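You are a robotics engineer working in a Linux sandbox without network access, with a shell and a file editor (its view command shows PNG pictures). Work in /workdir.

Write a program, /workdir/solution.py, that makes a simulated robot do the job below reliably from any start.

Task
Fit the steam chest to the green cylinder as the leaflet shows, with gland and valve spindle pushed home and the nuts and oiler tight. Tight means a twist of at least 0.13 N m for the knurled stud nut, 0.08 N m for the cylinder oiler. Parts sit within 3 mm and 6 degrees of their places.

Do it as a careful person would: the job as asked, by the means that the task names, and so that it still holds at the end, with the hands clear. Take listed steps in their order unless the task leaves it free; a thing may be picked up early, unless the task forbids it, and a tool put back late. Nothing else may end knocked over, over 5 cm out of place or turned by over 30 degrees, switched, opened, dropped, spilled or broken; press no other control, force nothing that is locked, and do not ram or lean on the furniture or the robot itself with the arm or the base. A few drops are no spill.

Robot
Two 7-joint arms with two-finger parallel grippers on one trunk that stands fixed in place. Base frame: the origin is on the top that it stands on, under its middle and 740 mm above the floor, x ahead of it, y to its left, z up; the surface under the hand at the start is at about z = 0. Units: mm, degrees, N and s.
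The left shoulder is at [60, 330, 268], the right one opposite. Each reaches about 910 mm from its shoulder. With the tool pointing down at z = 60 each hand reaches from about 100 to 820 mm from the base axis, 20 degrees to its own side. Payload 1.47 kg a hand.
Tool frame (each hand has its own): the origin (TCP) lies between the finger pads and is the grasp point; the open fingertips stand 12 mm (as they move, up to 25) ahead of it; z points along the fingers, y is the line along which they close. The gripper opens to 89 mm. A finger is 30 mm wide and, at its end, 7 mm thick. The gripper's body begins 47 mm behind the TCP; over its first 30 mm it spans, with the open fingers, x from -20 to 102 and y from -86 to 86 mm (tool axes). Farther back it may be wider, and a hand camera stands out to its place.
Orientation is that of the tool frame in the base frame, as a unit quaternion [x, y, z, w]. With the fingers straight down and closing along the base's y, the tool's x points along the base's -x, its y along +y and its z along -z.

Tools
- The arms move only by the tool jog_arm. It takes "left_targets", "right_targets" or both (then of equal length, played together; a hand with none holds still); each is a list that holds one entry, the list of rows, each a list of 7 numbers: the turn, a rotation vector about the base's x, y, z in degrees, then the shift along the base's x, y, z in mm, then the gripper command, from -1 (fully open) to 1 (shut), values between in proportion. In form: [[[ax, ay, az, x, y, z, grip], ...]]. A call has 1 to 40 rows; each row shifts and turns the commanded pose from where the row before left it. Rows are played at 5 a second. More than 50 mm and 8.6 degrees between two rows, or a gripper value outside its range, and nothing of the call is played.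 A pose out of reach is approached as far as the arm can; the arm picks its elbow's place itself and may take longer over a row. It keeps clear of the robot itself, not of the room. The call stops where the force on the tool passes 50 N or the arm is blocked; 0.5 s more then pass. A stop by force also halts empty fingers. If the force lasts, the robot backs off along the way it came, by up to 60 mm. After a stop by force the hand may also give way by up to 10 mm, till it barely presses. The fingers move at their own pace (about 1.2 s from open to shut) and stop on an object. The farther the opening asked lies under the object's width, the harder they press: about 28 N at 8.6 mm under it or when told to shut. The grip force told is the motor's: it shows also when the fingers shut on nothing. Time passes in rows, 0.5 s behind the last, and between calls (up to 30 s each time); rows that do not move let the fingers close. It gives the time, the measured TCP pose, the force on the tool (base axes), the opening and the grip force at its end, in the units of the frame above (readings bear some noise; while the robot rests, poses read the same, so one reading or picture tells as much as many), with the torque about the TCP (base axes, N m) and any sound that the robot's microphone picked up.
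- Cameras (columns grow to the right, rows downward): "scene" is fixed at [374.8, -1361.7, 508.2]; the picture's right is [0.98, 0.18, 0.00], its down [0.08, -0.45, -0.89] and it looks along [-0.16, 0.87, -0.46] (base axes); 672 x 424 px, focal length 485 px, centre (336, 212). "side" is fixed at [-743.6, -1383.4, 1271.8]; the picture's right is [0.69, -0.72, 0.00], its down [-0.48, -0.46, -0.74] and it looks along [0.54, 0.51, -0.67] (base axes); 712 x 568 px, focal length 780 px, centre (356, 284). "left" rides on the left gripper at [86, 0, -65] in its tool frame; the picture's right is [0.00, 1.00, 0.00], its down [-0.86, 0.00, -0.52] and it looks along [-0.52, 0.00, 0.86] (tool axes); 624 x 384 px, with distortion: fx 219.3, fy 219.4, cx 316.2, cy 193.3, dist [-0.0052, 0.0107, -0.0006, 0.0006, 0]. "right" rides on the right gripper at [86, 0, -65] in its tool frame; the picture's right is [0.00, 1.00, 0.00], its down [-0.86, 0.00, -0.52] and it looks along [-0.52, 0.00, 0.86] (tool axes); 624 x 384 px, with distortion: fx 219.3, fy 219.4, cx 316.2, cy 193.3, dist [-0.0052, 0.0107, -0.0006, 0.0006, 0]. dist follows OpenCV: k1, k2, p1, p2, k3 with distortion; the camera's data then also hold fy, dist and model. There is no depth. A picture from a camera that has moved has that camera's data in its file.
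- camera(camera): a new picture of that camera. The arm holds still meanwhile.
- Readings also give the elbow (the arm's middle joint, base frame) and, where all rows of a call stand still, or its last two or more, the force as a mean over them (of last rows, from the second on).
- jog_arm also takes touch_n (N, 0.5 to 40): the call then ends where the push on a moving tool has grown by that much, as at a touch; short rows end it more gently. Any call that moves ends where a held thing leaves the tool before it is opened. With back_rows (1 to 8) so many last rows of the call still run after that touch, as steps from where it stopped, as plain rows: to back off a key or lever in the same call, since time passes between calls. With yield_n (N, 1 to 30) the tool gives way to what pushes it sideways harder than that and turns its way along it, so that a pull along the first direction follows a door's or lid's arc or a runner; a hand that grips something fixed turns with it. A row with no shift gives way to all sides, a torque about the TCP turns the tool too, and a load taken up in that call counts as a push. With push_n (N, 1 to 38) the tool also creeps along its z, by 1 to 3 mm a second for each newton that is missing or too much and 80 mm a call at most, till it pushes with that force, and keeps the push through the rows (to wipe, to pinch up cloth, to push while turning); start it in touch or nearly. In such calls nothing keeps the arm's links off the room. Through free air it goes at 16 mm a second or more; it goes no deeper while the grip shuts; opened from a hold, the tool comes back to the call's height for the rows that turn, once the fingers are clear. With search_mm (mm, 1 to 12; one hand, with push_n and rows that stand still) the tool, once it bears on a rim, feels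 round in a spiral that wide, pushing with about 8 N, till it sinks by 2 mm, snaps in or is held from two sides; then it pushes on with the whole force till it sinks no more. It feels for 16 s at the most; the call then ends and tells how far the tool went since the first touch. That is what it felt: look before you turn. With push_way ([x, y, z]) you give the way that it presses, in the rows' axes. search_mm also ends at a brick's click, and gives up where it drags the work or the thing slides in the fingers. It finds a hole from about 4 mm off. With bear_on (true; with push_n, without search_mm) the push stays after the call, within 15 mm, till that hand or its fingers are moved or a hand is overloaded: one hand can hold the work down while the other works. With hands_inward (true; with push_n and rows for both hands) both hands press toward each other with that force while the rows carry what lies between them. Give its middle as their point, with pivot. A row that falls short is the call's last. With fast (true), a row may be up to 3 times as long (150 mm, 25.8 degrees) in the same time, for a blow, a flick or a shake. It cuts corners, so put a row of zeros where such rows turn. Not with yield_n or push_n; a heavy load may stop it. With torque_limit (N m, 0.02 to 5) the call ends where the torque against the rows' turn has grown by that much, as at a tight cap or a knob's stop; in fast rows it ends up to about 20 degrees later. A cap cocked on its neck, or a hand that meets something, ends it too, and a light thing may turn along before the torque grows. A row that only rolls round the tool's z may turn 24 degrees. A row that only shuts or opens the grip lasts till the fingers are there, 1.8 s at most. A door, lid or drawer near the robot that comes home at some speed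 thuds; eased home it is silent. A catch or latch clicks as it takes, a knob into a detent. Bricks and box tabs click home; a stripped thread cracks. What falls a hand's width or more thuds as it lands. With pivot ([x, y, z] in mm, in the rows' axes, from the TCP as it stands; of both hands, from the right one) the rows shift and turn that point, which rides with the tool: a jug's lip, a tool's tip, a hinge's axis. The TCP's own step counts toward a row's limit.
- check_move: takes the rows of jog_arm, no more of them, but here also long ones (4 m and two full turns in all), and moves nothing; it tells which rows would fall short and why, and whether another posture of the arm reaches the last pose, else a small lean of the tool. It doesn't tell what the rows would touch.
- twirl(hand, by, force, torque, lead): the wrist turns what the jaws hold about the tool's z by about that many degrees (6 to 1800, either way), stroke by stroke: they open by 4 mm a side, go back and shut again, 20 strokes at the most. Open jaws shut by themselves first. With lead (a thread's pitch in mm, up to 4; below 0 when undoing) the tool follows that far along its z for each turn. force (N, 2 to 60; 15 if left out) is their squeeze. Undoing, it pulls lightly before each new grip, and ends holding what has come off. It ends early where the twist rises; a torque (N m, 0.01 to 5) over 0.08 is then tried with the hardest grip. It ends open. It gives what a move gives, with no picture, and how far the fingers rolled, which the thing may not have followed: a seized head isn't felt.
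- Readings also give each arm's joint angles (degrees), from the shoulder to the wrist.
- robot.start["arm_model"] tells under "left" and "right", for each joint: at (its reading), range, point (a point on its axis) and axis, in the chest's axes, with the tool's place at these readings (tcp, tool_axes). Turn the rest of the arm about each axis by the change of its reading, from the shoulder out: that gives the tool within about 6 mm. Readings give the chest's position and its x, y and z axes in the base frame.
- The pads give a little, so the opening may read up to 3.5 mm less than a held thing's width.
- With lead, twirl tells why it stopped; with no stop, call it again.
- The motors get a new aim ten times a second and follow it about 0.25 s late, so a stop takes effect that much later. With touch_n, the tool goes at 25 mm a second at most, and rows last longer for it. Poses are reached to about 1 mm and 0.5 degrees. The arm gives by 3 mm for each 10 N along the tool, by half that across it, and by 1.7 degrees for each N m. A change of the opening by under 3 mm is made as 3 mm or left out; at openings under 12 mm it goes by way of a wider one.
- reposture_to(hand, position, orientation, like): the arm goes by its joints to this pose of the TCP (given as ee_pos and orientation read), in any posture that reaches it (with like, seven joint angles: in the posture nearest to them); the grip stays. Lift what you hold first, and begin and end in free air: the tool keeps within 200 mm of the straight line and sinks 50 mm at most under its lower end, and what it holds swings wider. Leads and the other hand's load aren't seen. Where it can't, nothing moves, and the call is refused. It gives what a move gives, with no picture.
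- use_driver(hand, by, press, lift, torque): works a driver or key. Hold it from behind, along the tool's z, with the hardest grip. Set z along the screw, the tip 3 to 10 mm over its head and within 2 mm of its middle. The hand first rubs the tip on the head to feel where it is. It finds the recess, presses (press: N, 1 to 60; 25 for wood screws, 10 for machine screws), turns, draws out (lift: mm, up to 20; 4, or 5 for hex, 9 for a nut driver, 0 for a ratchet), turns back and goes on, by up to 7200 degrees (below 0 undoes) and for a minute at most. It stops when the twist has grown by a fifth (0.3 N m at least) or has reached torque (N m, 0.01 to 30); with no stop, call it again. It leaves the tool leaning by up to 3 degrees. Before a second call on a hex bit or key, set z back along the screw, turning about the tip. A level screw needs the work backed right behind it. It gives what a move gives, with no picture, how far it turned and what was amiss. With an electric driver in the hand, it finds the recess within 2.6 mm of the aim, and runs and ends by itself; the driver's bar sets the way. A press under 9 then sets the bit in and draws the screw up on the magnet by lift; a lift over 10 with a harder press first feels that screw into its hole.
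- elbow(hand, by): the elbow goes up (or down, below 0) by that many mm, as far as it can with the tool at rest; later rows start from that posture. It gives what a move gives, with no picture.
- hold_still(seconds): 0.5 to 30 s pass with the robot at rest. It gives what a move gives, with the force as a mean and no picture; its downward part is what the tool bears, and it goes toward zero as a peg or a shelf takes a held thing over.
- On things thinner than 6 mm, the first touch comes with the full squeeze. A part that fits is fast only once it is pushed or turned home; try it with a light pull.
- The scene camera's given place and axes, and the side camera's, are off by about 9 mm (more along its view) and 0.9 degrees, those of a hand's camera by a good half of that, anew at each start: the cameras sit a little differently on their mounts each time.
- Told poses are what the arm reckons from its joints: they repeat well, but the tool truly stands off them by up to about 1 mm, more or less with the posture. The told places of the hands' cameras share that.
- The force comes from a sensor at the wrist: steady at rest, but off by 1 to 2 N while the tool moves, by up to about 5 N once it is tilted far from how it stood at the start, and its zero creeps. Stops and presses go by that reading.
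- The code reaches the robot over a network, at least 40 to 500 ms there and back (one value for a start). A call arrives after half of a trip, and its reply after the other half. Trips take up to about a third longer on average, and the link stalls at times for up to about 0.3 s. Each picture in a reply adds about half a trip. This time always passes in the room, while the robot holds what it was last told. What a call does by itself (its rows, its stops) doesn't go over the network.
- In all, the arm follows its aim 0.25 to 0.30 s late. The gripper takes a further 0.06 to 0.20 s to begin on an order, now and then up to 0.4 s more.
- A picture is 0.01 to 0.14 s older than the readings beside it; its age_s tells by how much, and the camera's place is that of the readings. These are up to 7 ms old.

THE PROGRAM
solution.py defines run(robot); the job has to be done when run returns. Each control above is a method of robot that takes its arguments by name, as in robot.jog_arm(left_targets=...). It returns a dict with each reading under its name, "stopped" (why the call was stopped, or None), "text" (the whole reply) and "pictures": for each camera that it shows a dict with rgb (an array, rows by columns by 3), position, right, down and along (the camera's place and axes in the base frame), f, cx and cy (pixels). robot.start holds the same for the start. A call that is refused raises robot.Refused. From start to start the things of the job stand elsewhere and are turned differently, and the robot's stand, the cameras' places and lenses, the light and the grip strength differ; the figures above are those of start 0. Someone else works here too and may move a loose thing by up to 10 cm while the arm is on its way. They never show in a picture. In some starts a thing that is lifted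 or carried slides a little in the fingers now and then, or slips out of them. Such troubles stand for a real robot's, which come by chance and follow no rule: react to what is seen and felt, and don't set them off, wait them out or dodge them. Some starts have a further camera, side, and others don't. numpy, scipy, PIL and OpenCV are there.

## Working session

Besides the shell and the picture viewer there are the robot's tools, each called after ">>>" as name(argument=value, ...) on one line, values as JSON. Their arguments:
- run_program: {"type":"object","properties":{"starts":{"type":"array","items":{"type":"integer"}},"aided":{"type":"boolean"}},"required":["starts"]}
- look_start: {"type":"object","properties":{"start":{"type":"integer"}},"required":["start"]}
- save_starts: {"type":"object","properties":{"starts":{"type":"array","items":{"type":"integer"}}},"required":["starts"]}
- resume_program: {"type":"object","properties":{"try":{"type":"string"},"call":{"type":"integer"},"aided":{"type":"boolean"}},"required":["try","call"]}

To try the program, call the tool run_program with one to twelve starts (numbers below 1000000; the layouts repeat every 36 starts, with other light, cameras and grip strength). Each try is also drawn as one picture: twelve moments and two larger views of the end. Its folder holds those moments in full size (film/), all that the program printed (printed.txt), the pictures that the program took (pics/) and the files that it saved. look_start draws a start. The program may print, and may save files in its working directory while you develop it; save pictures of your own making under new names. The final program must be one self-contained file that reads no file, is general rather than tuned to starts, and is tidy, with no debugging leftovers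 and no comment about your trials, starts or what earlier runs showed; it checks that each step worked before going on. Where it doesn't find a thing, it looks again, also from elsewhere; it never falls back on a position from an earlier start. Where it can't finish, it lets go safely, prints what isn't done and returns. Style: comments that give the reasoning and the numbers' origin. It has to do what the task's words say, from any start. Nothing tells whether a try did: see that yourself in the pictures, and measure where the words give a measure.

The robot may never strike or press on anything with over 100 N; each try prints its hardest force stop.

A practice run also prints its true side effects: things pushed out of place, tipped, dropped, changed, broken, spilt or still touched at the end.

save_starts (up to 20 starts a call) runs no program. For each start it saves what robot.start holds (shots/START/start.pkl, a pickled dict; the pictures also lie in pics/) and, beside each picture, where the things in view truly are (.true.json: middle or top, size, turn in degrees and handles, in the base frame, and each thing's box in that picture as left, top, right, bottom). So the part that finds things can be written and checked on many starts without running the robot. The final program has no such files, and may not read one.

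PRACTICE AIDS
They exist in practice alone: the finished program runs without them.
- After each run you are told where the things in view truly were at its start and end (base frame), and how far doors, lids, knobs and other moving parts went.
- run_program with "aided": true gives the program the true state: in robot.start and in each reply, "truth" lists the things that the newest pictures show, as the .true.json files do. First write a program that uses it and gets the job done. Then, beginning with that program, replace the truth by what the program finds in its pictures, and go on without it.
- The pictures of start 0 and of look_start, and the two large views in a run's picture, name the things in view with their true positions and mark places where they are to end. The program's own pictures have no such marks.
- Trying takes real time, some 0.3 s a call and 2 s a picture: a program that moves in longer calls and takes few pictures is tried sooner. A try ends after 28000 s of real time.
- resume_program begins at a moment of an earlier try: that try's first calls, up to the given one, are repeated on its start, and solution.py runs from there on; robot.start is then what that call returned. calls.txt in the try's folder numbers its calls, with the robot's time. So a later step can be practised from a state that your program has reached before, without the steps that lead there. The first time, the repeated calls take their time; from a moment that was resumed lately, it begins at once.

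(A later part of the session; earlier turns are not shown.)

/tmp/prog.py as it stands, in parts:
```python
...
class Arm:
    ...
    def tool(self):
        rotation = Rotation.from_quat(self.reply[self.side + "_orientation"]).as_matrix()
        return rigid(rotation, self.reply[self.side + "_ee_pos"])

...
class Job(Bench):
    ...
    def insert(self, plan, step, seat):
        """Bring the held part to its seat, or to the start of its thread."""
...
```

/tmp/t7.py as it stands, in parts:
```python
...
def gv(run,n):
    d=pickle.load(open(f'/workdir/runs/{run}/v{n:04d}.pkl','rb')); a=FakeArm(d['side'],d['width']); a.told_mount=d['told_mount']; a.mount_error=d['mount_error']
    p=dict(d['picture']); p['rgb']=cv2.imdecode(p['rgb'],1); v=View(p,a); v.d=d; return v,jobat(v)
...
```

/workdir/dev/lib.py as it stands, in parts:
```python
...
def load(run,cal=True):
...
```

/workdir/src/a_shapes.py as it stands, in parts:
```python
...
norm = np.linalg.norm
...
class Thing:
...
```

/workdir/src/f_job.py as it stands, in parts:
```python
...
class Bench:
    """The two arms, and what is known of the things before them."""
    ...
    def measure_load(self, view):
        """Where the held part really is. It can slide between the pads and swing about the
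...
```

```bash
cd /workdir; cat src/d_motion.py
```

```text
# ------------------------------------------------------------------------------------------
# Moving the arms
# ------------------------------------------------------------------------------------------
class Setback(Exception):
    """A step did not go as planned. It may be tried again."""


class FellShort(Setback):
    """The arm did not get where it was sent."""


DOWN = pose(pitch=180)
WRIST = 247             # how far the last joint lies behind the TCP
COLUMNS = np.array([(60, 330), (60, -330)])     # the arms stand on these, under their shoulders


def tool_pose(xyz, yaw, lean=0, roll=0):
    """Fingers down. At yaw 0 the camera is on the side of -x; a lean lowers the camera."""
    return pose(xyz, yaw, -lean, roll) @ DOWN


def attitude(tool):
    """Yaw, lean and roll, as tool_pose takes them."""
    m = tool @ DOWN
    return np.degrees([np.arctan2(m[1, 0], m[0, 0]), np.arcsin(np.clip(m[2, 0], -1, 1)),
                       np.arctan2(m[2, 1], m[2, 2])])


class Ground:
    """The height of all that stands on the bench, on a millimetre grid. The hands come from
    above, so this is all that is needed to keep them clear."""
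    CORNER, SIZE = np.array([-300, -1300]), np.array([1200, 2600])
    RING = np.array([(0, 0)] + [(np.cos(a), np.sin(a)) for a in np.arange(8) * np.pi / 4])

    def __init__(self, things, heights=None):
        self.z = np.zeros(self.SIZE, np.float32)
        solids = [apply(t.pose, corners) for t in things for _, corners, _ in t.shape.solids]
        for corners in sorted(solids, key=lambda c: c[:, 2].max()):
            cells = ((corners[:, :2] - self.CORNER)[:, ::-1] * 16).astype(np.int32)
            cv2.fillConvexPoly(self.z, cv2.convexHull(cells), corners[:, 2].max(), shift=4)
        if heights is not None:
            np.maximum(self.z, heights, out=self.z)

    def height(self, points, margin=0):
        """The greatest height within margin of each point."""
        cells = points[..., None, :2] + margin * self.RING - self.CORNER + 0.5
        i, j = np.moveaxis(np.clip(cells, 0, self.SIZE - 1).astype(int), -1, 0)
        return self.z[i, j].max(-1)

    def room(self, points, margin):
        """How far the points may sink, if they keep margin away from things sideways."""
        return (points[..., 2] - self.height(points, margin)).min(-1)


def column_gap(points):
    return norm(points[..., None, :2] - COLUMNS, axis=-1).min(-1)


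def nearness(points):
    """A cost for points near the robot itself. check_move keeps the hand 66 to 82 mm from a
    column's axis, by direction. The mast has a round foot, and a plate that juts out."""
    x, y, z = np.moveaxis(points, -1, 0)
    mast = (z < 115) & ((np.hypot(x, y) < 53) | (z > 75) & (x < 83) & (np.abs(y) < 32))
    gap = column_gap(points).min(-1)
    return np.where(mast.any(-1) | (gap < 62), np.inf, np.maximum(0, 88 - gap) ** 2 / 4)


class Arm:
    CRUISE = 200        # an empty hand's height: 25 mm of finger and 15 to spare over the oiler

    def __init__(self, robot, side):
        self.robot, self.side, self.reply = robot, side, robot.start
        model = robot.start["arm_model"][side]
        self.shoulder = np.add(robot.start["chest position"], model["point"][0])
        self.roll_sign = np.sign(np.dot(model["axis"][6], model["tool_axes"][2]))
        self.told_mount = inv(self.tool) @ camera_pose(robot.start["pictures"][side])
        self.mount_error, self.calibrated = np.eye(4), False
        self.mat_colour = np.array([-0.25, 0, 4.4])     # as View.colours last measured it
        self.aim, self.landings = self.tool, 1      # the pose that the motors were last told
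        self.opening = FULL_OPENING
        self.holding = self.in_hand = None          # a Thing, and its pose in the tool frame
        self.held_width = self.taken_from = None    # as it was taken: the opening, and its pose
        self.way_out = None                         # from a seat: the pose to withdraw to
        self.parked = False

    @property
    def tool(self):
        rotation = Rotation.from_quat(self.reply[self.side + "_orientation"]).as_matrix()
        return rigid(rotation, self.reply[self.side + "_ee_pos"])

    @property
    def width(self):
        return self.reply[self.side + "_width"]

    @property
    def force(self):
        return np.array(self.reply[self.side + "_force"], float)

    @property
    def wrench(self):
        """The force and the torque on the tool."""
        return np.array([self.force, self.reply[self.side + "_wrist_torque"]], float)

    @property
    def roll(self):
        """The last joint's angle, counted about the tool's z."""
        return self.roll_sign * self.reply[self.side + "_joint angles"][6]

    def look(self):
        return View(self.robot.camera(camera=self.side)["pictures"][self.side], self)

    def rows(self, start, poses, step, angle):
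        grip = float(np.clip(1 - 2 * self.opening / FULL_OPENING, -1, 1))
        rows = []
        for a, b in zip([start] + poses, poses):
            shift, degrees = difference(a, b)
            count = max(1, int(np.ceil(max(norm(shift) / step, norm(degrees) / angle) - 1e-6)))
            rows += [[*map(float, np.r_[degrees, shift] / count), grip]] * count
        return rows

    def take_reply(self, reply, touching):
        """Keep track of the commanded pose. The joints move in steps, so single readings
        scatter by 0.3 mm about it; in free air their running mean tells it better."""
        self.reply, self.parked = reply, False
        shift, degrees = difference(self.aim, self.tool)
        fell_short = not touching and (norm(shift) > 4 or norm(degrees) > 2)
        if reply["stopped"] or fell_short:
            self.aim, self.landings = self.tool, 0
        elif not touching:
            self.landings = min(self.landings + 1, 5)
            self.aim = moved(self.aim, shift / self.landings, degrees / self.landings)
        if self.holding:
            self.holding.pose = self.tool @ self.in_hand
            if "left the tool" in (reply["stopped"] or "") or self.width < self.held_width - 6:
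                part, self.holding = self.holding, None
                part.lost = True
                raise Setback(f"the {part.kind} slipped out of the fingers")
        if "passed its limit" in (reply["stopped"] or ""):
            raise Setback("the hand met something")
        if "leant on" in reply["text"] and not touching:
            raise FellShort("the arm met something")
        if fell_short and not reply["stopped"]:
            raise FellShort("the arm fell short of its aim")

    def move(self, *poses, step=40, angle=8, touching=False, **options):
        """Go through the poses in straight lines. Returns why the call ended early, or None."""
        rows = self.rows(self.aim, list(poses), step, angle)
        for first in range(0, len(rows), 40):
            for row in rows[first:first + 40]:
                self.aim = moved(self.aim, row[3:6], row[:3])
            reply = self.robot.jog_arm(**{self.side + "_targets": [rows[first:first + 40]]},
                                       **options)
            self.take_reply(reply, touching)
            if reply["stopped"]:
                return reply["stopped"]
        return None

    def shift(self, by, **options):
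        return self.move(moved(self.aim, by), **options)

    def true_up(self, goal):
        """The arm stops up to 1 mm off its aim; take that out, as far as the readings show it."""
        for _ in range(3):
            shift = (goal - self.tool)[:3, 3] * (1, 1, 0)
            if norm(shift) > 0.35:
                self.shift(np.clip(0.8 * shift, -1, 1), touching=True)

    def press(self, poses, newtons, way, **options):
        """Go through poses while the robot's force control keeps up a push along a way."""
        stopped = self.move(*poses, push_n=newtons, push_way=[float(c) for c in way],
                            touching=True, **options)
        self.aim = moved(self.aim, ((self.tool - self.aim)[:3, 3] @ way) * way)
        return stopped

    def wiggle(self, way, radius):
        """Push a part lightly along a way while it circles three times, out and back in, and
        rocks a little, so that it passes over the place where it drops in."""
        a = unit(np.cross(way, Y if abs(way[2]) > 0.5 else Z))
        b, phases = np.cross(way, a), np.linspace(0, np.pi, 25)[1:]
        self.press([moved(self.aim, radius * abs(np.sin(t)) ** 0.7
                          * (np.cos(6 * t) * a + np.sin(6 * t) * b), 0.4 * np.sin(10 * t) * way)
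                    for t in phases], 3, way)

    def relax(self, zero, way, turning=True):
        """Follow what has pushed the tool across a way, or twisted it, since the wrench read
        zero. The arm gives by 1.5 to 3 mm for 10 N, and by 1.7 degrees for each N m."""
        force, torque = self.wrench - zero
        force, torque = force - (force @ way) * way, (torque @ way) * way * turning
        if norm(force) > 1 or norm(torque) > 0.08:
            self.move(moved(self.aim, np.clip(0.2 * force, -2, 2), 1.7 * torque), touching=True)

    def grip(self, opening):
        self.opening = float(np.clip(opening, 0, FULL_OPENING))
        self.move(self.aim, touching=True)

    def twirl(self, degrees, twist, pitch):
        """Screw down what is between the fingers. Returns after how many degrees it took the
        twist; infinite if it never did."""
        self.holding = None
        self.take_reply(self.robot.twirl(hand=self.side, by=degrees, force=20, torque=twist,
                                         lead=pitch), touching=True)
        self.aim, self.opening = self.tool, self.width
        took_twist = "rose to the torque" in (self.reply["stopped"] or "")
        return self.reply["fingers rolled"] if took_twist else np.inf

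    def can_follow(self, poses):
        """Ask the robot whether the arm reaches all of these poses, one after the other. It
        takes the fingers as they stand, so empty ones first close as far as they are meant to."""
        if not self.holding and self.width > self.opening + 5:
            self.grip(self.opening)
        for step in (60, 120, 240):     # check_move takes long rows, but no more than 40
            kept = [self.aim]
            for here, following in zip(poses, poses[1:]):
                (shift, degrees), onward = difference(kept[-1], here), difference(here, following)
                corner = min(norm(shift), norm(onward[0])) > 3 and \
                    angle_between(shift, onward[0]) > 50
                if corner or norm(shift) + 2 * norm(degrees) > step:
                    kept.append(here)
            if len(kept) <= 40:
                rows = self.rows(self.aim, kept[1:] + poses[-1:], 1e4, 180)
                try:
                    reply = self.robot.check_move(**{self.side + "_targets": [rows]})
                except self.robot.Refused:
                    return False
                return "fall short" not in reply["text"]
        return False

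    def usual_roll(self, tool):
        """About where the last joint stands at a pose, with the elbow up."""
        return wrap(heading(tool[:3, 3] - self.shoulder) + 180 - attitude(tool)[0])

    def out_in_the_open(self, place, berth):
        """A place moved ahead until the hand can turn freely there: 260 mm from the arm's
        own column, 200 mm from the other arm's and from the mast at the origin, plus berth."""
        place = np.array(place, float)
        x, y = self.shoulder[:2]
        for column_x, column_y, radius in ((x, y, 260), (x, -y, 200), (0, 0, 200)):
            radius += berth
            if abs(place[1] - column_y) < radius:
                place[0] = max(place[0], column_x + np.sqrt(radius ** 2
                                                            - (place[1] - column_y) ** 2))
        return place

    def routes(self, goal, ground, berth):
        """Lists of poses that lead to a goal, one for each way round that the wrist may have.
        The hand leaves the columns before it turns, and keeps 15 mm clear of the ground. With
        a wider berth, or if it leans far, it stands upright in between."""
        a, b = (np.r_[m[:3, 3], attitude(m)] for m in (self.aim, goal))
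        usual = self.roll + wrap(self.usual_roll(self.aim) - self.roll)
        swing = wrap(heading(b[:3] - self.shoulder) - heading(a[:3] - self.shoulder))
        final = self.usual_roll(goal)
        finals = [f for f in (final, final - 360 * np.sign(final)) if abs(f) < 215]
        for final in sorted(finals, key=lambda f: abs(f - usual) * (abs(f) < 185) + 9 * abs(f)
                            * (abs(f) >= 185)):
            b[3] = a[3] + swing - (final - usual)
            turning = abs(b[3] - a[3]) > 30
            stops, open_legs = [a, b], []
            if turning or berth or norm(b[:2] - a[:2]) > 110:
                leave, enter = (self.out_in_the_open(end, berth) for end in (a, b))
                upright = [g * (1, 1, 1, 1, 0, 0) if berth or turning and abs(g[4]) > 22 else g
                           for g in (leave, enter)]
                stops, open_legs = [a, leave, *upright, enter, b], [1, 2, 3]
            places, in_the_open = [a], [False]
            for leg, (p, q) in enumerate(zip(stops, stops[1:])):
                count = int(np.ceil(max(norm((q - p)[:2]) / 36, norm((q - p)[3:]) / 7.6)))
                for t in np.arange(1, count + 1) / max(count, 1):
                    place = p + (q - p) * t
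                    places.append(self.out_in_the_open(place, berth) if leg in open_legs else place)
                    in_the_open.append(leg in open_legs)
            places = np.array(places)
            places[:, 2] = self.heights(places, np.array(in_the_open), a[2], b[2], ground)
            poses = [tool_pose(p[:3], *p[3:]) for p in places]
            yield poses[int(places[0, 2] < a[2] + 1):] + [goal] * int(
                places[-1, 2] > b[2] + 0.01 or len(places) == 1)

    def heights(self, places, in_the_open, first, last, ground):
        """The tool's height along a way. The arm cuts corners by some 30 mm, so it rises that
        much ahead of a high thing, and it does not dip between two of them. A load is carried
        low, so that it can't fall far."""
        body, cruise = self.body(), 0 if self.holding else self.CRUISE
        run = np.r_[0, np.cumsum(norm(np.diff(places[:, :2], axis=0), axis=1))]
        needed = np.array([15 - ground.room(apply(tool_pose(p[:3] * (1, 1, 0), *p[3:]), body), 15)
                           for p in places])
        apart = np.abs(run[:, None] - run)
        z = (needed - 1.5 * np.maximum(apart - 36, 0)).max(1)
        z[[0, -1]] = needed[[0, -1]]
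        climb = np.minimum(first + 1.5 * run, last + 1.5 * (run[-1] - run))
        z = np.maximum(z, np.where(in_the_open, np.minimum(climb, cruise), 0))
        z = np.maximum(z, np.maximum(first - 1.2 * run, last - 1.2 * (run[-1] - run)))
        return np.minimum(np.maximum.accumulate(z), np.maximum.accumulate(z[::-1])[::-1])

    def body(self):
        """Points on the hand and on its load, in the tool frame."""
        load = [apply(self.in_hand, self.holding.shape.skin)] if self.holding else []
        return np.vstack([hand_shape(round(self.opening)).skin, *load])

    def travel(self, goal, ground, then=(), berth=0):
        """Go to a pose over whatever lies between; False if the arm can't, or can't go on to
        the poses in then."""
        for poses in self.routes(goal, ground, berth):
            if self.can_follow(poses + list(then)):
                way = [self.aim] + poses
                try:
                    stopped = self.move(*poses, step=49, angle=8.5)
                except FellShort:
                    # It keeps farther from the robot than the check foresaw: back out again.
                    reached = np.argmin([norm(np.r_[difference(self.tool, at)]) for at in way])
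                    self.move(*way[reached::-1][:5], touching=True)
                    self.aim = self.tool
                    return False
                if stopped:
                    raise Setback(stopped)
                return True
        return False

    def strain(self, tool):
        """How awkward a pose is likely to be for this arm; infinite if it is out of reach."""
        return self.strain_at(apply(tool, -WRIST * Z)) + 0.6 * max(0, abs(self.usual_roll(tool)) - 140)

    def strain_at(self, wrist):
        """The same for a place of the last joint. That reaches 724 mm from the shoulder, and
        check_move lets it come no nearer than some 190 mm to either column's axis."""
        wrist = wrist - self.shoulder
        radius = norm(wrist[:2])
        stretch = np.hypot(radius - 76, wrist[2]) + 76
        # The forearm also has to pass the mast, and the other arm's column with its bulky joints.
        mast, other = (norm(foot - np.clip(foot @ wrist[:2] / radius ** 2, 0, 1) * wrist[:2])
                       for foot in ((-50, 0) - self.shoulder[:2], -2 * self.shoulder[:2] * (0, 1)))
        if stretch > 730 or min(radius, other) < 180 or mast < 80:
            return np.inf
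        return (0.6 * max(0, 250 - radius) + 0.3 * max(0, stretch - 620) + 0.02 * radius
                + 0.8 * max(0, 160 - mast) + 0.6 * max(0, 260 - other))
```

```bash
cd /workdir; ls /tmp/*.py | head -80; cat /tmp/c3.py; cat /tmp/t7.py; cat /tmp/a5.py; cat dev/shim.py dev/run.py dev/ed.py; nproc
```

```text
/tmp/a1.py
/tmp/a2.py
/tmp/a3.py
/tmp/a4.py
/tmp/a5.py
/tmp/a6.py
/tmp/a7.py
/tmp/a8.py
/tmp/b1.py
/tmp/b2.py
/tmp/b3.py
/tmp/b4.py
/tmp/b5.py
/tmp/b6.py
/tmp/b7.py
/tmp/c1.py
/tmp/c2.py
/tmp/c3.py
/tmp/c4.py
/tmp/c5.py
/tmp/c6.py
/tmp/c7.py
/tmp/d1.py
/tmp/d2.py
/tmp/d3.py
/tmp/d4.py
/tmp/d5.py
/tmp/e.py
/tmp/e1.py
/tmp/e2.py
/tmp/e3.py
/tmp/e4.py
/tmp/e5.py
/tmp/e6.py
/tmp/e7.py
/tmp/f.py
/tmp/prog.py
/tmp/t.py
/tmp/t1.py
/tmp/t2.py
/tmp/t2b.py
/tmp/t3.py
/tmp/t4.py
/tmp/t5.py
/tmp/t6.py
/tmp/t7.py
/tmp/t8.py
/tmp/t9.py
import sys; sys.path.insert(0,'/workdir/dev')
from lib import *
N={v:k for k,v in KIND.items()}
tot=collections.Counter()
for f in sorted(glob.glob('runs/0[456]*/v*.pkl')):
    d=pickle.load(open(f,'rb'))
    if not d.get('holding') or not d['truth'] or 'told_mount' not in d: continue
    tool=camera_pose(d['picture'])@inv(d['told_mount']); k=d['holding']
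    p=Thing(k,tool@d['in_hand'])
    ts=[t for t in d['truth'] if t['name']==N[k] and norm(t['centre']-p.centre)<40]
    if not ts: continue
    t=ts[0]; sh=tool[:3,:3].T@(t['centre']-p.centre); tilt=angle_between(p.pose[:3,2],Z)
    tot[k]+=1
    dt=min(abs(t['tilt']-tilt),abs(180-t['tilt']-tilt)) if k not in('gland','spindle') else 0
    if norm(sh)>3.5 or dt>3: print(f[5:],k,sh.round(0),'tilt',t['tilt'],round(tilt),'lean',round(attitude(tool)[1]),'c in hand',apply(d['in_hand'],p.shape.middle).round(0))
print(tot)
import sys; sys.path.insert(0,'/workdir/dev')
from lib import *
def gv(run,n):
    d=pickle.load(open(f'/workdir/runs/{run}/v{n:04d}.pkl','rb')); a=FakeArm(d['side'],d['width']); a.told_mount=d['told_mount']; a.mount_error=d['mount_error']
    p=dict(d['picture']); p['rgb']=cv2.imdecode(p['rgb'],1); v=View(p,a); v.d=d; return v,jobat(v)
if __name__=='__main__':
  ims=[]
  for run,n in (('050_start3',229),('050_start3',232),('044_start1',206),('045_start12',165),('045_start0',236),('045_start41',196),('045_start8',169),('044_start41',254)):
    v,j=gv(run,n); g=v.arm.holding or [t for t in j.parts if t.kind=='gland'][0]
    if not v.arm.holding:
        j.measure_assembly(v); row=[]
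        for r in range(-30,30,6):
            g.pose=j.cylinder.pose@STEPS[3].seats[0]@pose(roll=r); x,y,z=j.cylinder.pose[:3,:3].T
            v.scan(g,lattice((x,3,.5),(y,1,.5)),[ORIGIN],j.things()); fit_edges([v],{g:[.7,.7,.7,3,1,1]},j.things(),reaches=(2,1.5)); row.append((v.support(g,j.things()),g.pose))
        print(run,n,np.array([r[0] for r in row])); g.pose=max(row,key=lambda r:r[0])[1]
    c=v.pixels(g.centre).astype(int); box=np.clip(np.r_[c-35,c+35],0,np.r_[v.size,v.size]); ims.append(overlay(v,[g],k=5,box=box,others=j.things(),txt=run+str(n)))
  grid(ims,4)
import sys; sys.path.insert(0,'/tmp')
from t7 import *
import q9
def tryit(run,st,kind,at,step):
    job=state(run,st); log=[]
    for a in job.arms: a.parked=True; a.opening=89; a.reply=pickle.load(open('/workdir/shots/0/start.pkl','rb'))
    q9.rig(job,log); q9.Bench.shove.__globals__['note']=lambda *a:log.append(str(a[2:]))
    p=[t for t in job.parts if t.kind==kind][0]; p.pose=at; p.lost=False; p.stand=None; t0=time.time()
    try: job.fetch(p,STEPS[step].seats,STEPS[step].twist>0)
    except Setback as e: log.append('FAIL')
    print(run,kind,''.join(log)[:400],'%.0fs'%(time.time()-t0),flush=True)
if __name__=='__main__':
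    tryit('053_start21','s05','spindle',pose((277.4,-159.8,17.7),-91,-2.5),4)
    tryit('053_start11','s08','oiler',pose((333,-199.6,33.37),37.8,147),11)
    tryit('053_start11','s08','oiler',pose((333,-260,33.37),-120,147),11)
    tryit('053_start16','s07','cover',pose((371.6,225.4,24.52),17.4,20,180),6)
    tryit('053_start16','s07','cover',pose((411.74,121.22,29),13.83,0,-90),6)
    tryit('053_start16','s07','cover',pose((308.71,181.82,22.99),-149.88,0,146.3),6)


# ---- dev shim ----
import pickle, time as _time, os as _os
np.set_printoptions(precision=2, suppress=True, linewidth=170)
def ps(m): return np.r_[m[:3,3],Rotation.from_matrix(m[:3,:3]).as_euler('ZYX',degrees=True)]
def tp(m): return np.r_[m[:3,3],attitude(m)]
KIND={'green cylinder':'cylinder','copper gasket':'gasket','slide valve':'valve','steam chest':'chest','brass gland':'gland','valve spindle':'spindle','chest cover':'cover','knurled stud nut':'nut','cylinder oiler':'oiler'}
def from_truth(t):
    k=KIND.get(t['name'])
    if not k: return None
    R=pose(yaw=t['yaw'])
    if k=='oiler' and t['tilt']>45: R=pose(yaw=t['yaw']+180,pitch=86)
    mid=SHAPES[k].middle if k!='cylinder' else np.array([19,0,65])
    R[:3,3]=np.array(t['centre'])-R[:3,:3]@mid
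    return Thing(k,R)
class Spy:
    def __init__(s,r):
        s.r=r; s.start=r.start; s.Refused=r.Refused; s.n=0; s.log=open('log.txt','w'); s.truth=r.start.get('truth',[]); s.clock=0; s.t0=_time.time(); s.arms={}; s.npic=0; s.job=None
    def note(s,*a): print(*a,file=s.log,flush=True)
    def __getattr__(s,name):
        f=getattr(s.r,name)
        def call(**k):
            s.n+=1
            try: r=f(**k)
            except s.Refused as e:
                s.note(s.n,name,'REFUSED',e); raise
            s.clock=r.get('clock',s.clock)
            if r.get('truth'): s.truth=r['truth']
            h=k.get('hand') or k.get('camera') or ('left' if 'left_targets' in k else 'right')
            o={a:(np.round(b,2).tolist() if not isinstance(b,(str,bool)) else b) for a,b in k.items() if 'targets' not in a and a not in('hand','camera')}
            if name=='camera':
                a=s.arms.get(h); s.npic+=1
                d={'picture':r['pictures'][h],'truth':r.get('truth'),'side':h}
                if a: d.update(width=a.width,told_mount=a.told_mount,mount_error=a.mount_error,holding=a.holding and a.holding.kind,in_hand=a.in_hand)
                j=getattr(s,'job',None)
                if j and j.cylinder: d['things']=[(t.kind,t.pose,[x.name for x in STEPS].index(t.step.name) if t.step else 'lost' if t.lost else None) for t in [j.cylinder]+j.fitted+j.parts+j.stands]
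                ok,png=cv2.imencode('.png',d['picture']['rgb']); d['picture']=dict(d['picture'],rgb=png)
                pickle.dump(d,open('v%04d.pkl'%s.n,'wb')); s.note(s.n,'camera',h)
            elif name=='check_move': s.note(s.n,'check',h,len(k[h+'_targets'][0]),r['text'][:170].replace('\n',' '))
            elif h+'_ee_pos' in r:
                m=rigid(Rotation.from_quat(r[h+'_orientation']).as_matrix(),r[h+'_ee_pos']); a=s.arms.get(h)
                ex=[l for l in r['text'].split('\n') if not l.startswith(('left','right','chest','clock','stopped','stops so','joints allow'))]
                s.note(s.n,'%.0fs'%s.clock,name[:5],h[0],len(k[h+'_targets'][0]) if h+'_targets' in k else '',o or '',tp(m).round(1),'e',(m[:3,3]-a.aim[:3,3]).round(1) if a else '','F',r[h+'_force'],'T',r[h+'_wrist_torque'],'w',r[h+'_width'],'J7',r[h+'_joint angles'][6],'el',round(r[h+'_elbow'][2]),(r['stopped'] or '')[:100],ex or '')
            return r
        return call
import traceback, base64
SPY=None
def note(*a):
    if a[0]=='=====':
        SPY.note(*a,'cpu %.0f real %.0f'%(_time.process_time(),_time.time()-SPY.t0))
        if a[1]>=LAST: raise Enough()
        if SPY.job.ready and not any(x.holding for x in SPY.job.arms): dump(SPY.job,a[1],SPY)
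    else: SPY.note('   #',*a)
    if a[0]=='SETBACK' and not isinstance(a[1],Setback): SPY.note(traceback.format_exc())
class Enough(BaseException): pass
def dump(job,k,spy):
    def th(t): return (t.kind,t.pose,t.lost,t.step and [s.name for s in STEPS].index(t.step.name),t.stand and job.stands.index(t.stand))
    st=dict(cyl=job.cylinder.pose,parts=[th(t) for t in job.fitted+job.parts],stands=[(s.kind,s.pose) for s in job.stands],heights=job.heights[::5,::5].astype(np.uint8),bore=job.bore_known,
      arms=[{n:getattr(a,n) for n in ('mount_error','mat_colour','aim','landings','opening','parked','told_mount','shoulder','roll_sign')} for a in job.arms])
    pickle.dump(st,open('s%02d_%d.pkl'%(k,spy.n),'wb'))
def restore(job,robot,st):
    job.arms=[]
    for side,d in zip(('left','right'),st['arms']):
        a=Arm.__new__(Arm); a.__dict__.update(d); a.robot=robot; a.side=side; a.holding=a.in_hand=a.way_out=a.taken_from=None; a.calibrated=True; job.arms.append(a)
    r=robot.hold_still(seconds=.5)
    for a in job.arms: a.reply=r
    job.left,job.right=job.arms
    job.cylinder=Thing('cylinder',st['cyl']); job.parts=[]; job.fitted=[]; job.stands=[Thing(k,p) for k,p in st['stands']]; job.searches=0; job.ready=True
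    for k,p,lost,s,sd in st['parts']:
        t=Thing(k,p); t.lost=lost; t.step=None if s is None else STEPS[s]; t.stand=None if sd is None else job.stands[sd]; (job.parts if s is None else job.fitted).append(t)
    job.heights=np.kron(st['heights'],np.ones((5,5))).astype(np.float32); job.bore_known=st['bore']
_init=Job.__init__
def __init(job,robot):
    if STATE:
        import zlib; restore(job,robot,pickle.loads(zlib.decompress(base64.b64decode(STATE))))
    else: _init(job,robot)
    SPY.arms={a.side:a for a in job.arms}; SPY.job=job
Job.__init__=__init
_run=run
def run(robot):
    global SPY
    SPY=spy=Spy(robot)
    try: _run(spy)
    except Enough: pass
    except Exception as e:
        spy.note(traceback.format_exc()); print('CRASH',repr(e))
    print(round(spy.clock),'s; real',round(_time.time()-spy.t0),'cpu',round(_time.process_time()))
Job.TRIES=5
def sub(f,a,b,n=1):
    f='/workdir/src/'+f; s=open(f).read(); assert a in s,(f,a); open(f,'w').write(s.replace(a,b,n))
def between(f,a,b,new):
    f='/workdir/src/'+f; s=open(f).read(); i=s.index(a); j=s.index(b,i) if b else len(s); open(f,'w').write(s[:i]+new+s[j:])
A,B,C,D,E,F,G='a_shapes.py b_edges.py c_find.py d_motion.py e_plan.py f_job.py g_steps.py'.split()
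2
```

```bash
cd /workdir; cat src/c_find.py
```

```text
# ------------------------------------------------------------------------------------------
# Finding the parts
# ------------------------------------------------------------------------------------------
COUNTS = {"cylinder": 1, "gasket": 2, "valve": 1, "chest": 1, "gland": 1, "spindle": 1,
          "cover": 1, "nut": 4, "oiler": 1}
KEY_COLOUR = {"cylinder": "steel", "gasket": "copper", "valve": "bronze", "chest": "steel",
              "gland": "brass", "spindle": "steel", "cover": "green", "nut": "brass",
              "oiler": "brass"}
STANDS = {"gasket": "rack", "spindle": "rest"}


def lying(kind, pitch=0, roll=0):
    """A part's pose when it lies on the mat, tipped that way."""
    at = pose(pitch=pitch, roll=roll)
    return moved(at, -apply(at, SHAPES[kind].corners)[:, 2].min() * Z)


# How each part can lie, and after how many degrees of yaw it looks the same again. The first
# way is the one in which it is laid out; it may come to lie in the others later.
RESTING = {
    "cylinder": [(pose(), 360)],
    "gasket": [(pose(20 * Z), 180), (pose(), 180)],
    "valve": [(pose(), 180), (lying("valve", roll=90), 360), (lying("valve", 90), 360),
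              (lying("valve", roll=180), 180)],
    "chest": [(pose(), 180), (lying("chest", roll=90), 360), (lying("chest", 90), 360)],
    "gland": [(lying("gland"), 360), (lying("gland", 90), 60)],
    "spindle": [(pose(25 * Z), 360), (lying("spindle", -2.5), 360)],
    "cover": [(pose(), 180), (lying("cover", roll=147), 360), (lying("cover", 160), 360),
              (lying("cover", 90), 360), (lying("cover", roll=90), 360)],
    "nut": [(pose(), 1), (lying("nut", 90), 360), (lying("nut", 180), 1)],
    "oiler": [(lying("oiler", 86), 360), (pose(), 1), (lying("oiler", 147), 360)],
}


def scale(view, thing):
    """Pixels per millimetre at a thing."""
    return view.focal[0] / max(apply(inv(view.camera), thing.centre)[2], 30)


def silhouette(view, thing, unhidden, border):
    """A thing drawn on a cutout of the picture with a border of some millimetres: the colours'
    numbers, which of those pixels show, and the cutout's slices."""
    pixels = view.pixels(apply(thing.pose, thing.shape.corners))
    border = border * scale(view, thing) + 2
    low = np.clip(pixels.min(0) - border, 0, view.size - 1).astype(int)
    high = np.clip(pixels.max(0) + border, low + 1, view.size).astype(int)
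    canvas = np.zeros((high - low)[::-1], np.uint8)
    view.paint(thing, canvas, low)
    cutout = slice(low[1], high[1]), slice(low[0], high[0])
    return canvas, unhidden[cutout], cutout


def likeness(view, thing, unhidden):
    """How well a thing's colours fill its outline and end there, from 0 to 1. Small patches
    count for more than their area, as it is they that tell one end from the other."""
    canvas, shows, cutout = silhouette(view, thing, unhidden, 6)
    total, weights = 0.0, 1e-6
    for number, colour in enumerate(COLOURS[1:], 2):
        mine = shows & (canvas == number)
        if mine.any():
            seen, area = view.colours[colour][cutout], mine.sum()
            spilt = seen[shows & (canvas == 0)].sum() * (colour == KEY_COLOUR.get(thing.kind))
            total += np.sqrt(area) * seen[mine].sum() / (area + spilt)
            weights += np.sqrt(area)
    return float(total / weights)


def share_in_sight(view, thing, others):
    return view.shows(apply(thing.pose, thing.shape.skin[::3]), others).mean()


def on_our_mat(view, thing, unhidden):
    """The other kits on the bench and the leaflet's drawings have the same colours, but
    they are not surrounded by the blue mat."""
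    canvas, shows, cutout = silhouette(view, thing, unhidden, 25)
    around = shows & (canvas == 0)
    return around.any() and view.colours["mat"][cutout][around].mean() > 0.3


def blobs(view, colour, unhidden):
    """The middle and the area of each patch of a colour."""
    mask = ((view.colours[colour] > 0.4) & unhidden).astype(np.uint8)
    _, _, stats, middles = cv2.connectedComponentsWithStats(mask)
    return [(middle, area) for middle, area in zip(middles[1:], stats[1:, 4]) if area > 30]


def lay_on(view, thing, middle, unhidden):
    """Shift a thing along the bench until its key colour has its middle at a pixel. Returns
    the area that this colour then covers."""
    area = 0
    for _ in range(2):
        canvas, shows, cutout = silhouette(view, thing, unhidden, 0)
        rows, columns = np.nonzero(shows & (canvas == COLOURS.index(KEY_COLOUR[thing.kind]) + 1))
        area = len(rows)
        if area:
            now = columns.mean() + cutout[1].start, rows.mean() + cutout[0].start
            level = thing.centre[2]
            thing.pose = moved(thing.pose, view.on_level(middle, level) - view.on_level(now, level))
    return area


def nudge(view, thing, unhidden):
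    """Shift and turn a thing for as long as its colours fit better."""
    step, best = 0.08 * thing.shape.radius, likeness(view, thing, unhidden)
    for own_shift, yaw in ((X, 0), (Y, 0), (ORIGIN, 4), (X, 0), (Y, 0)):
        for sign in (-1, 1):
            for _ in range(5):
                shift = turn(heading(thing.pose[:, 0]) * Z) @ own_shift * step * sign
                trial = thing.at(pose(thing.centre + shift, sign * yaw) @ pose(-thing.centre)
                                 @ thing.pose)
                score = likeness(view, trial, unhidden)
                if score <= best:
                    break
                best, thing.pose = score, trial.pose


def sliding(thing, shift=2.0, degrees=3.0, rise=0.0):
    """The motions of a thing that rests on something level, in the form that fit_edges takes."""
    back, middle = thing.pose[:3, :3].T, thing.shape.middle
    up = back @ Z
    return np.array([np.r_[shift * back @ X, ORIGIN], np.r_[shift * back @ Y, ORIGIN],
                     np.r_[rise * up, ORIGIN],
                     np.r_[np.radians(degrees) * np.cross(middle, up), degrees * up]]).T


def sharpen(view, thing, others=()):
    """Take a thing's pose from where its colours put it to where its edges are."""
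    pixel = 1 / scale(view, thing)
    reach = 3 * pixel + 0.06 * thing.shape.radius
    for _ in range(3):      # again if the best place was at the rim of the range
        before = thing.centre
        view.scan(thing, lattice((X, reach, 0.75 * pixel), (Y, reach, 0.75 * pixel)),
                  lattice((Z, 9, 3)), others)
        if np.abs(thing.centre - before).max() < reach - pixel:
            break
    fit_edges([view], {thing: sliding(thing)}, others, reaches=(2, 1.5))


def stand_agrees(view, thing, known):
    """A gasket or the spindle lies raised if, and only if, there is wood under it."""
    if thing.kind not in STANDS:
        return True
    level = RESTING[thing.kind][0][0][2, 3]
    stand = Thing(STANDS[thing.kind], pose((*thing.pose[:2, 3], level), heading(thing.pose[:, 0])))
    return (likeness(view, stand, view.unhidden([thing, *known])) > 0.25) == on_stand(thing)


def on_stand(thing):
    return thing.kind in STANDS and 15 < thing.pose[2, 3] < 30


def perched(thing):
    """Whether a part lies on or against something other than the mat or its stand."""
    return not any(angle_between(thing.pose[2, :3], resting[2, :3]) < 1
                   and abs(thing.pose[2, 3] - resting[2, 3]) < 0.5
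                   for resting, _ in RESTING[thing.kind])


def find(view, kinds, known=(), as_laid_out=False):
    """The parts of these kinds that a view shows, other than the known things. A true match
    scores 1.3 to 1.9 for colours and edges together; chance matches stay below."""
    unhidden, found = view.unhidden(known), []
    patches = {colour: blobs(view, colour, unhidden) for colour in map(KEY_COLOUR.get, kinds)}
    for kind in kinds:
        for (middle, area), (way, (resting, period)) in itertools.product(
                patches[KEY_COLOUR[kind]], enumerate(RESTING[kind][:1 if as_laid_out else None])):
            centre = apply(resting, SHAPES[kind].middle)
            spot = view.on_level(middle, centre[2])
            tries = [Thing(kind, pose(spot, yaw) @ pose(-centre) @ resting)
                     for yaw in range(0, period, 8 if kind == "spindle" else 15)]
            if norm(spot - view.camera[:3, 3]) > 520 \
                    or not 0.35 < lay_on(view, tries[0], middle, unhidden) / area < 3.5:
                continue
            for thing in tries[1:]:
                lay_on(view, thing, middle, unhidden)
            tries.sort(key=lambda thing: -likeness(view, thing, unhidden))
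            if likeness(view, tries[0], unhidden) < 0.3 or not on_our_mat(view, tries[0], unhidden):
                continue
            # The colours of the likeliest may fit nearly as well when turned; the edges decide.
            turned = [t for t in tries if norm(difference(t.pose, tries[0].pose)[1]) > 50]
            for thing in [tries[0]] + turned[:1]:
                nudge(view, thing, unhidden)
                sharpen(view, thing, known)
                colours, edges = likeness(view, thing, unhidden), view.support(thing, known)
                thing.score = colours + edges - 0.05 * (way > 0)
                if thing.score > 1.1 and edges > 0.35 and stand_agrees(view, thing, known) \
                        and share_in_sight(view, thing, known) > 0.6:
                    found.append(thing)
    return best_apart(found)


def overlap(a, b):
    """Whether one thing's middle lies within the other, or within 8 mm of it."""
    def within(thing, point):
        own, corners = apply(inv(thing.pose), point), thing.shape.corners
        return (own > corners.min(0) - 8).all() and (own < corners.max(0) + 8).all()
    return within(a, np.r_[b.centre[:2], a.centre[2]]) or within(b, np.r_[a.centre[:2], b.centre[2]])


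def best_apart(things):
    """Of things that claim the same spot, only the one with the best score. A piece of a large
    part can pass for a small part, so size counts too."""
    kept = []
    for thing in sorted(things, key=lambda t: -t.score - 0.004 * t.shape.radius):
        if not any(overlap(thing, other) for other in kept):
            kept.append(thing)
    return kept


def large_patches(mask, area):
    """Those patches of a mask that cover more than so many pixels."""
    _, labels, stats, _ = cv2.connectedComponentsWithStats(mask.astype(np.uint8))
    return (labels > 0) & (stats[labels, 4] > area)


def evidence(view, kind, known):
    """For each colour's number, how much each pixel speaks for an unknown thing of that colour,
    rather than for the mat or a known thing. A known thing may hide it, so it counts less."""
    canvas = np.zeros(view.rgb.shape[:2], np.uint8)
    for thing in sorted(known, key=lambda t: t.centre[2]):
        if apply(inv(view.camera), thing.centre)[2] > 0:
            view.paint(thing, canvas)
    seen = np.array([view.colours["mat"], np.maximum(view.colours["steel"], 0.5)]
                    + [view.colours[colour] for colour in COLOURS[1:]], np.float32)
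    expected = np.max([cv2.dilate((canvas == number).astype(np.uint8), np.ones((3, 3))) * picture
                       for number, picture in enumerate(seen)], 0)
    gain = np.maximum(seen - expected - 0.15, np.where(canvas > 0, -0.25, -0.8))
    if kind == "spindle":
        # It has no colour to tell it from the robot or the leaflet, but they are much larger.
        pale = cv2.dilate(gain[COLOURS.index("steel") + 1] * (canvas == 0), np.ones((5, 5)))
        gain[:, large_patches(pale > 0.2, 3500)] = -0.25
    return (gain * (view.unhidden() & view.inside(np.indices(view.size).T))).astype(np.float32)


def look_up(view, gain, numbers, points):
    column, row = np.moveaxis(np.clip(view.pixels(points) + 0.5, 0, view.size - 1).astype(int), -1, 0)
    return gain[numbers, row, column]


def likely_places(views, gains, shape, around, ground):
    """The four places within 180 mm where the views agree best on an unexplained patch of a
    shape's size, in each of its main colours, and where there is something for it to lie on."""
    places = lattice((X, 180, 6), (Y, 180, 6), (Z, 78, 6)) + (*around[:2], 82)
    places = places[places[:, 2] < ground.height(places, 25) + min(shape.radius + 5, 50)]
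    numbers = np.flatnonzero(np.bincount(shape.surface[2]) > 0.1 * len(shape.surface[2]))
    votes = np.zeros(len(places))
    for view, gain in zip(views, gains):
        blur = 0.4 * shape.radius * view.focal[0] / 220
        patches = np.array([cv2.GaussianBlur(g, (0, 0), blur) - cv2.GaussianBlur(g, (0, 0), 3 * blur)
                            for g in np.maximum(gain[numbers], 0)])
        vote = look_up(view, patches, np.arange(len(numbers))[:, None], places)
        votes += np.sqrt(np.maximum(vote, 0)).prod(0) ** (1 / len(numbers))
    chosen = []
    for _ in range(4):
        chosen.append(places[votes.argmax()])
        votes[norm(places - chosen[-1], axis=1) < shape.radius + 10] = 0
    return np.array(chosen)


def colour_fit(views, gains, shape, rotations, centres):
    """For many poses at once: the evidence that the shape covers, per usual area of it."""
    points, normals, numbers, shown = shape.surface
    points = (points - shape.middle) @ rotations.transpose(0, 2, 1) + centres[:, None]
    total = 0
    for view, gain in zip(views, gains):
        eye = unit(np.einsum("hji,hj->hi", rotations, view.camera[:3, 3] - centres))
        areas = np.maximum(eye @ normals.T, 0) * shown[(eye @ DIRECTIONS.T).argmax(1)]
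        total += 4 * (areas * look_up(view, gain, numbers, points)).mean(1)
    return total / len(views)


def evolve(views, gains, shape, rotations, place, axes):
    """Start from each rotation near a place, and improve the best 12 of these poses by random
    changes that grow smaller, turning about the given axes only. Returns those poses and their
    colour_fit, the best first."""
    rng, kept, brood = np.random.default_rng(0), 12, 24
    size = 2 + 0.12 * shape.radius
    centres = place + size * rng.normal(size=(len(rotations), 3))
    best = np.argsort(-colour_fit(views, gains, shape, rotations, centres))[:kept]
    for spread in np.geomspace(1, 0.1, 14):
        shifts, turns = spread * rng.normal(size=(2, kept * brood, 3)) \
            * (np.arange(kept * brood) % brood > 0)[:, None]
        centres = centres[best].repeat(brood, 0) + 0.7 * size * shifts
        rotations = Rotation.from_rotvec(12 * turns * axes, degrees=True).as_matrix() \
            @ rotations[best].repeat(brood, 0)
        scores = colour_fit(views, gains, shape, rotations, centres)
        best = scores.reshape(kept, brood).argmax(1) + brood * np.arange(kept)
    return [(rigid(rotations[i], centres[i]) @ pose(-shape.middle), scores[i])
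            for i in sorted(best, key=lambda i: -scores[i])]


def plainest(kind, at):
    """Of the poses in which a part looks the same, the one that is nearest to how it is laid out."""
    if kind in ("gasket", "chest") and at[2, 2] < -0.1:
        at = at @ pose(2 * SHAPES[kind].middle, roll=180)
    if kind in ("nut", "oiler") and at[2, 2] < 0.999:
        return pose(at[:3, 3], heading(at[:, 2]), angle_between(at[:3, 2], Z))
    if kind == "spindle":
        return pose(at[:3, 3], heading(at[:, 0]), angle_between(at[:3, 0], Z) - 90)
    return at


def make_out(views, kind, around, known):
    """Find a part that may have fallen anyhow, from views from several sides; None if they
    don't show it. It is taken to lie in one of its usual ways unless another fits clearly better."""
    shape, gains, found = SHAPES[kind], [evidence(view, kind, known) for view in views], []
    searches = [(np.array([turn(yaw * Z) @ at[:3, :3] for yaw in range(360)]), Z)
                for at in {at[2, :3].tobytes(): at for at, _ in RESTING[kind]}.values()]
    searches.append((Rotation.random(2000, random_state=0).as_matrix(), X + Y + Z))
    places = likely_places(views, gains, shape, around, Ground(known))
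    for place, (rotations, axes) in itertools.product(places, searches):
        level, tried = axes is Z, []
        for at, colours in evolve(views, gains, shape, rotations, place, axes):
            if len(tried) < (2 if level else 4) and colours > 0.1 and all(
                    norm(np.r_[difference(at, other)]) > 12 for other in tried):
                tried.append(at)
                thing = Thing(kind, plainest(kind, at))
                fit_edges(views, {thing: sliding(thing, rise=2) if level else [2, 2, 2, 4, 4, 4]},
                          known, reaches=(5, 4, 3, 2, 1.5))
                thing.pose = plainest(kind, thing.pose)
                for resting, _ in RESTING[kind] if level else ():
                    drop = thing.pose[2, 3] - resting[2, 3]
                    if angle_between(thing.pose[2, :3], resting[2, :3]) < 1 and -6 < drop < 2.5:
                        thing.pose = moved(thing.pose, -drop * Z)
                edges = np.mean(sorted(view.support(thing, known) for view in views)[-2:])
                colours = colour_fit(views, gains, shape, thing.pose[None, :3, :3],
                                     thing.centre[None])[0]
                thing.score = edges + colours + 0.08 * level + 0.08 * (not perched(thing))
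                thing.detail = (edges, colours, level)
                # The gland and the piston rod's nut have the edges of a nut, but are known things.
                if edges > 0.4 and colours > (0.3 if kind == "nut" else 0.1) \
                        and apply(thing.pose, shape.corners)[:, 2].min() > -4:
                    found.append(thing)
    make_out.found = found
    return max(found, key=lambda thing: thing.score, default=None)


def rod_end(views, cylinder):
    """1 if the piston rod is at the cylinder's +x end, -1 if at the other, 0 if the views can't
    tell. It leaves the end cover through a brass nut; each view of that counts for up to 1."""
    nut = np.array(list(itertools.product((60, 63, 66), (-5, 0, 5), (47, 51))))
    votes = sum(end * view.sample("brass", apply(cylinder.pose, nut * (end, 1, 1))).sum() / len(nut)
                for view in views for end in (-1, 1))
    return int(np.sign(votes)) if abs(votes) > 0.8 else 0


def bore_end(view, chest, others=()):
    """1 if the view shows the chest's bore at its +x end, -1 if at the other, 0 if it can't
    tell. The bore is a grey patch, 12.4 mm wide, in one of the two green end faces."""
    eye = apply(inv(chest.pose), view.camera[:3, 3])
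    end = int(np.sign(eye[0]))
    middle = np.array([end * PLATE[0], 0, 13])
    bore, beside = (apply(chest.pose, [middle + (0, y, z) for y in ys for z in (-2, 0, 2)])
                    for ys in ((-3, 0, 3), (-16, -13, 13, 16)))
    height = 12.4 * end * unit(eye - middle)[0] * scale(view, chest)
    if height < 4 or not view.shows(np.vstack([bore, beside]),
                                    [other for other in others if other is not chest]).all():
        return 0
    bore, beside = view.sample("green", bore).mean(), view.sample("green", beside).mean()
    return 0 if beside < 0.8 else end if bore < 0.4 else -end if bore > 0.9 else 0


def map_the_rest(views, things):
    """Heights, on Ground's grid, of what stands on the bench besides the known things.

    Whatever no view shows as bare mat is an obstacle. The large pale ones are leaflets, which
    lean back from their front edge and rise by 1.4 mm for each millimetre. The others are
    pieces of other kits, about 30 mm high."""
    cell = 5
    grid = np.moveaxis(np.indices(Ground.SIZE // cell), 0, -1) * cell + Ground.CORNER + cell / 2
    points = np.dstack([grid, np.zeros(grid.shape[:2])])
    looked_at, blue, green, pale = np.zeros((4, *grid.shape[:2]), np.uint8)
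    for view in views:
        pixels = view.pixels(points)
        column, row = np.moveaxis(np.clip(pixels.round().astype(int), 0, view.size - 1), -1, 0)
        shows = view.inside(pixels) & view.unhidden()[row, column] \
            & (norm(points - view.camera[:3, 3], axis=2) < 640)
        looked_at |= shows
        for seen, colour in ((blue, "mat"), (green, "green"), (pale, "steel")):
            mask = cv2.erode((view.colours[colour] > 0.4).astype(np.uint8), np.ones((3, 3)))
            seen |= shows & large_patches(mask, 1500)[row, column]
    known = (Ground(things).height(points) > 0).astype(np.uint8)
    # Closing by 100 mm bridges the drawings; opening by as much leaves nothing but leaflets.
    paper = cv2.morphologyEx(pale & ~blue & ~known & (grid[..., 0] > 280), cv2.MORPH_CLOSE,
                             np.ones((21, 21))) & ~blue
    paper = cv2.morphologyEx(paper, cv2.MORPH_OPEN, np.ones((15, 21)))
    heights = np.minimum(1.4 * cell * np.cumsum(np.maximum.accumulate(paper), 0), 200)
    # A part also hides a strip of mat beside it, which is no obstacle.
    pieces = looked_at & ~blue & ~green & ~cv2.dilate(known, np.ones((11, 11)))
    pieces = cv2.morphologyEx(pieces, cv2.MORPH_OPEN, np.ones((3, 3))) * (grid[..., 0] > 0)
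    heights = np.maximum(cv2.dilate(heights, np.ones((3, 3))), 30 * pieces)
    return np.kron(heights, np.ones((cell, cell))).astype(np.float32)
```

```bash
cd /workdir; cat > /tmp/g1.py <<'E'
import sys; sys.path.insert(0,'/tmp')
from t7 import *
import lib
G=Bench.measure_load.__globals__
out=[]
m0=G['match']
def m(*a,**k):
    r=m0(*a,**k); out.append(round(r,2)); return r
G['match']=m
for f in sorted(glob.glob('runs/060*/v*.pkl')):
    d=pickle.load(open(f,'rb'))
    if d.get('holding')!='nut': continue
    run=f.split('/')[1]; n=int(f[-8:-4])
    v,j=gv(run,n); out.clear()
    a=v.arm
    a.in_hand=d['in_hand']
    if not a.holding: a.holding=Thing('nut',v.tool@a.in_hand)
    ok=j.measure_load(v)
    ts=[t for t in d['truth'] or [] if t['name']=='knurled stud nut' and norm(t['centre']-a.holding.centre)<15]
    print(run,n,ok,out,[t['tilt'] for t in ts],flush=True)
E
timeout 550 python /tmp/g1.py
```

```text
060_start1081 302 True [0.99] [0]
060_start1081 356 True [1.0] [0]
060_start1081 391 True [0.94] [1]
060_start1081 434 True [0.92] [0]
060_start1081 451 True [1.0] [0]
060_start1081 468 True [1.0] [0]
060_start1083 365 True [0.96] [0]
060_start1083 405 True [0.98] [0]
060_start1083 443 True [0.95] [0]
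060_start1083 475 True [0.98] [1]
060_start1085 338 True [0.96] [0]
060_start1085 371 True [0.92] [0]
060_start1088 357 True [0.98] [0]
060_start1088 396 True [1.0] [0]
060_start1088 433 True [0.98] [0]
060_start1088 497 True [0.9] [0]
060_start1092 347 False [0.28, 0.24] [178]
060_start1092 415 True [0.68] [90]
060_start1092 432 True [0.75] [90]
060_start1092 449 True [0.62] [90]
060_start1092 466 True [0.77] [90]
060_start1092 483 True [0.57] [90]
060_start1092 500 True [0.73] [90]
060_start1092 530 False [0.03, 0.17] [90]
060_start1092 550 False [0.11, 0.09] [90]
060_start1092 567 False [0.06, 0.09] [90]
060_start1094 387 True [0.87] [0]
060_start1094 442 True [0.94] [0]
060_start1094 476 True [0.79] [1]
060_start1094 515 True [0.9] [0]
060_start1097 326 True [0.95] [0]
060_start1097 363 True [0.96] [0]
060_start1097 380 True [0.94] [0]
060_start1097 417 True [0.75] [0]
060_start1097 453 True [0.97] [0]
```

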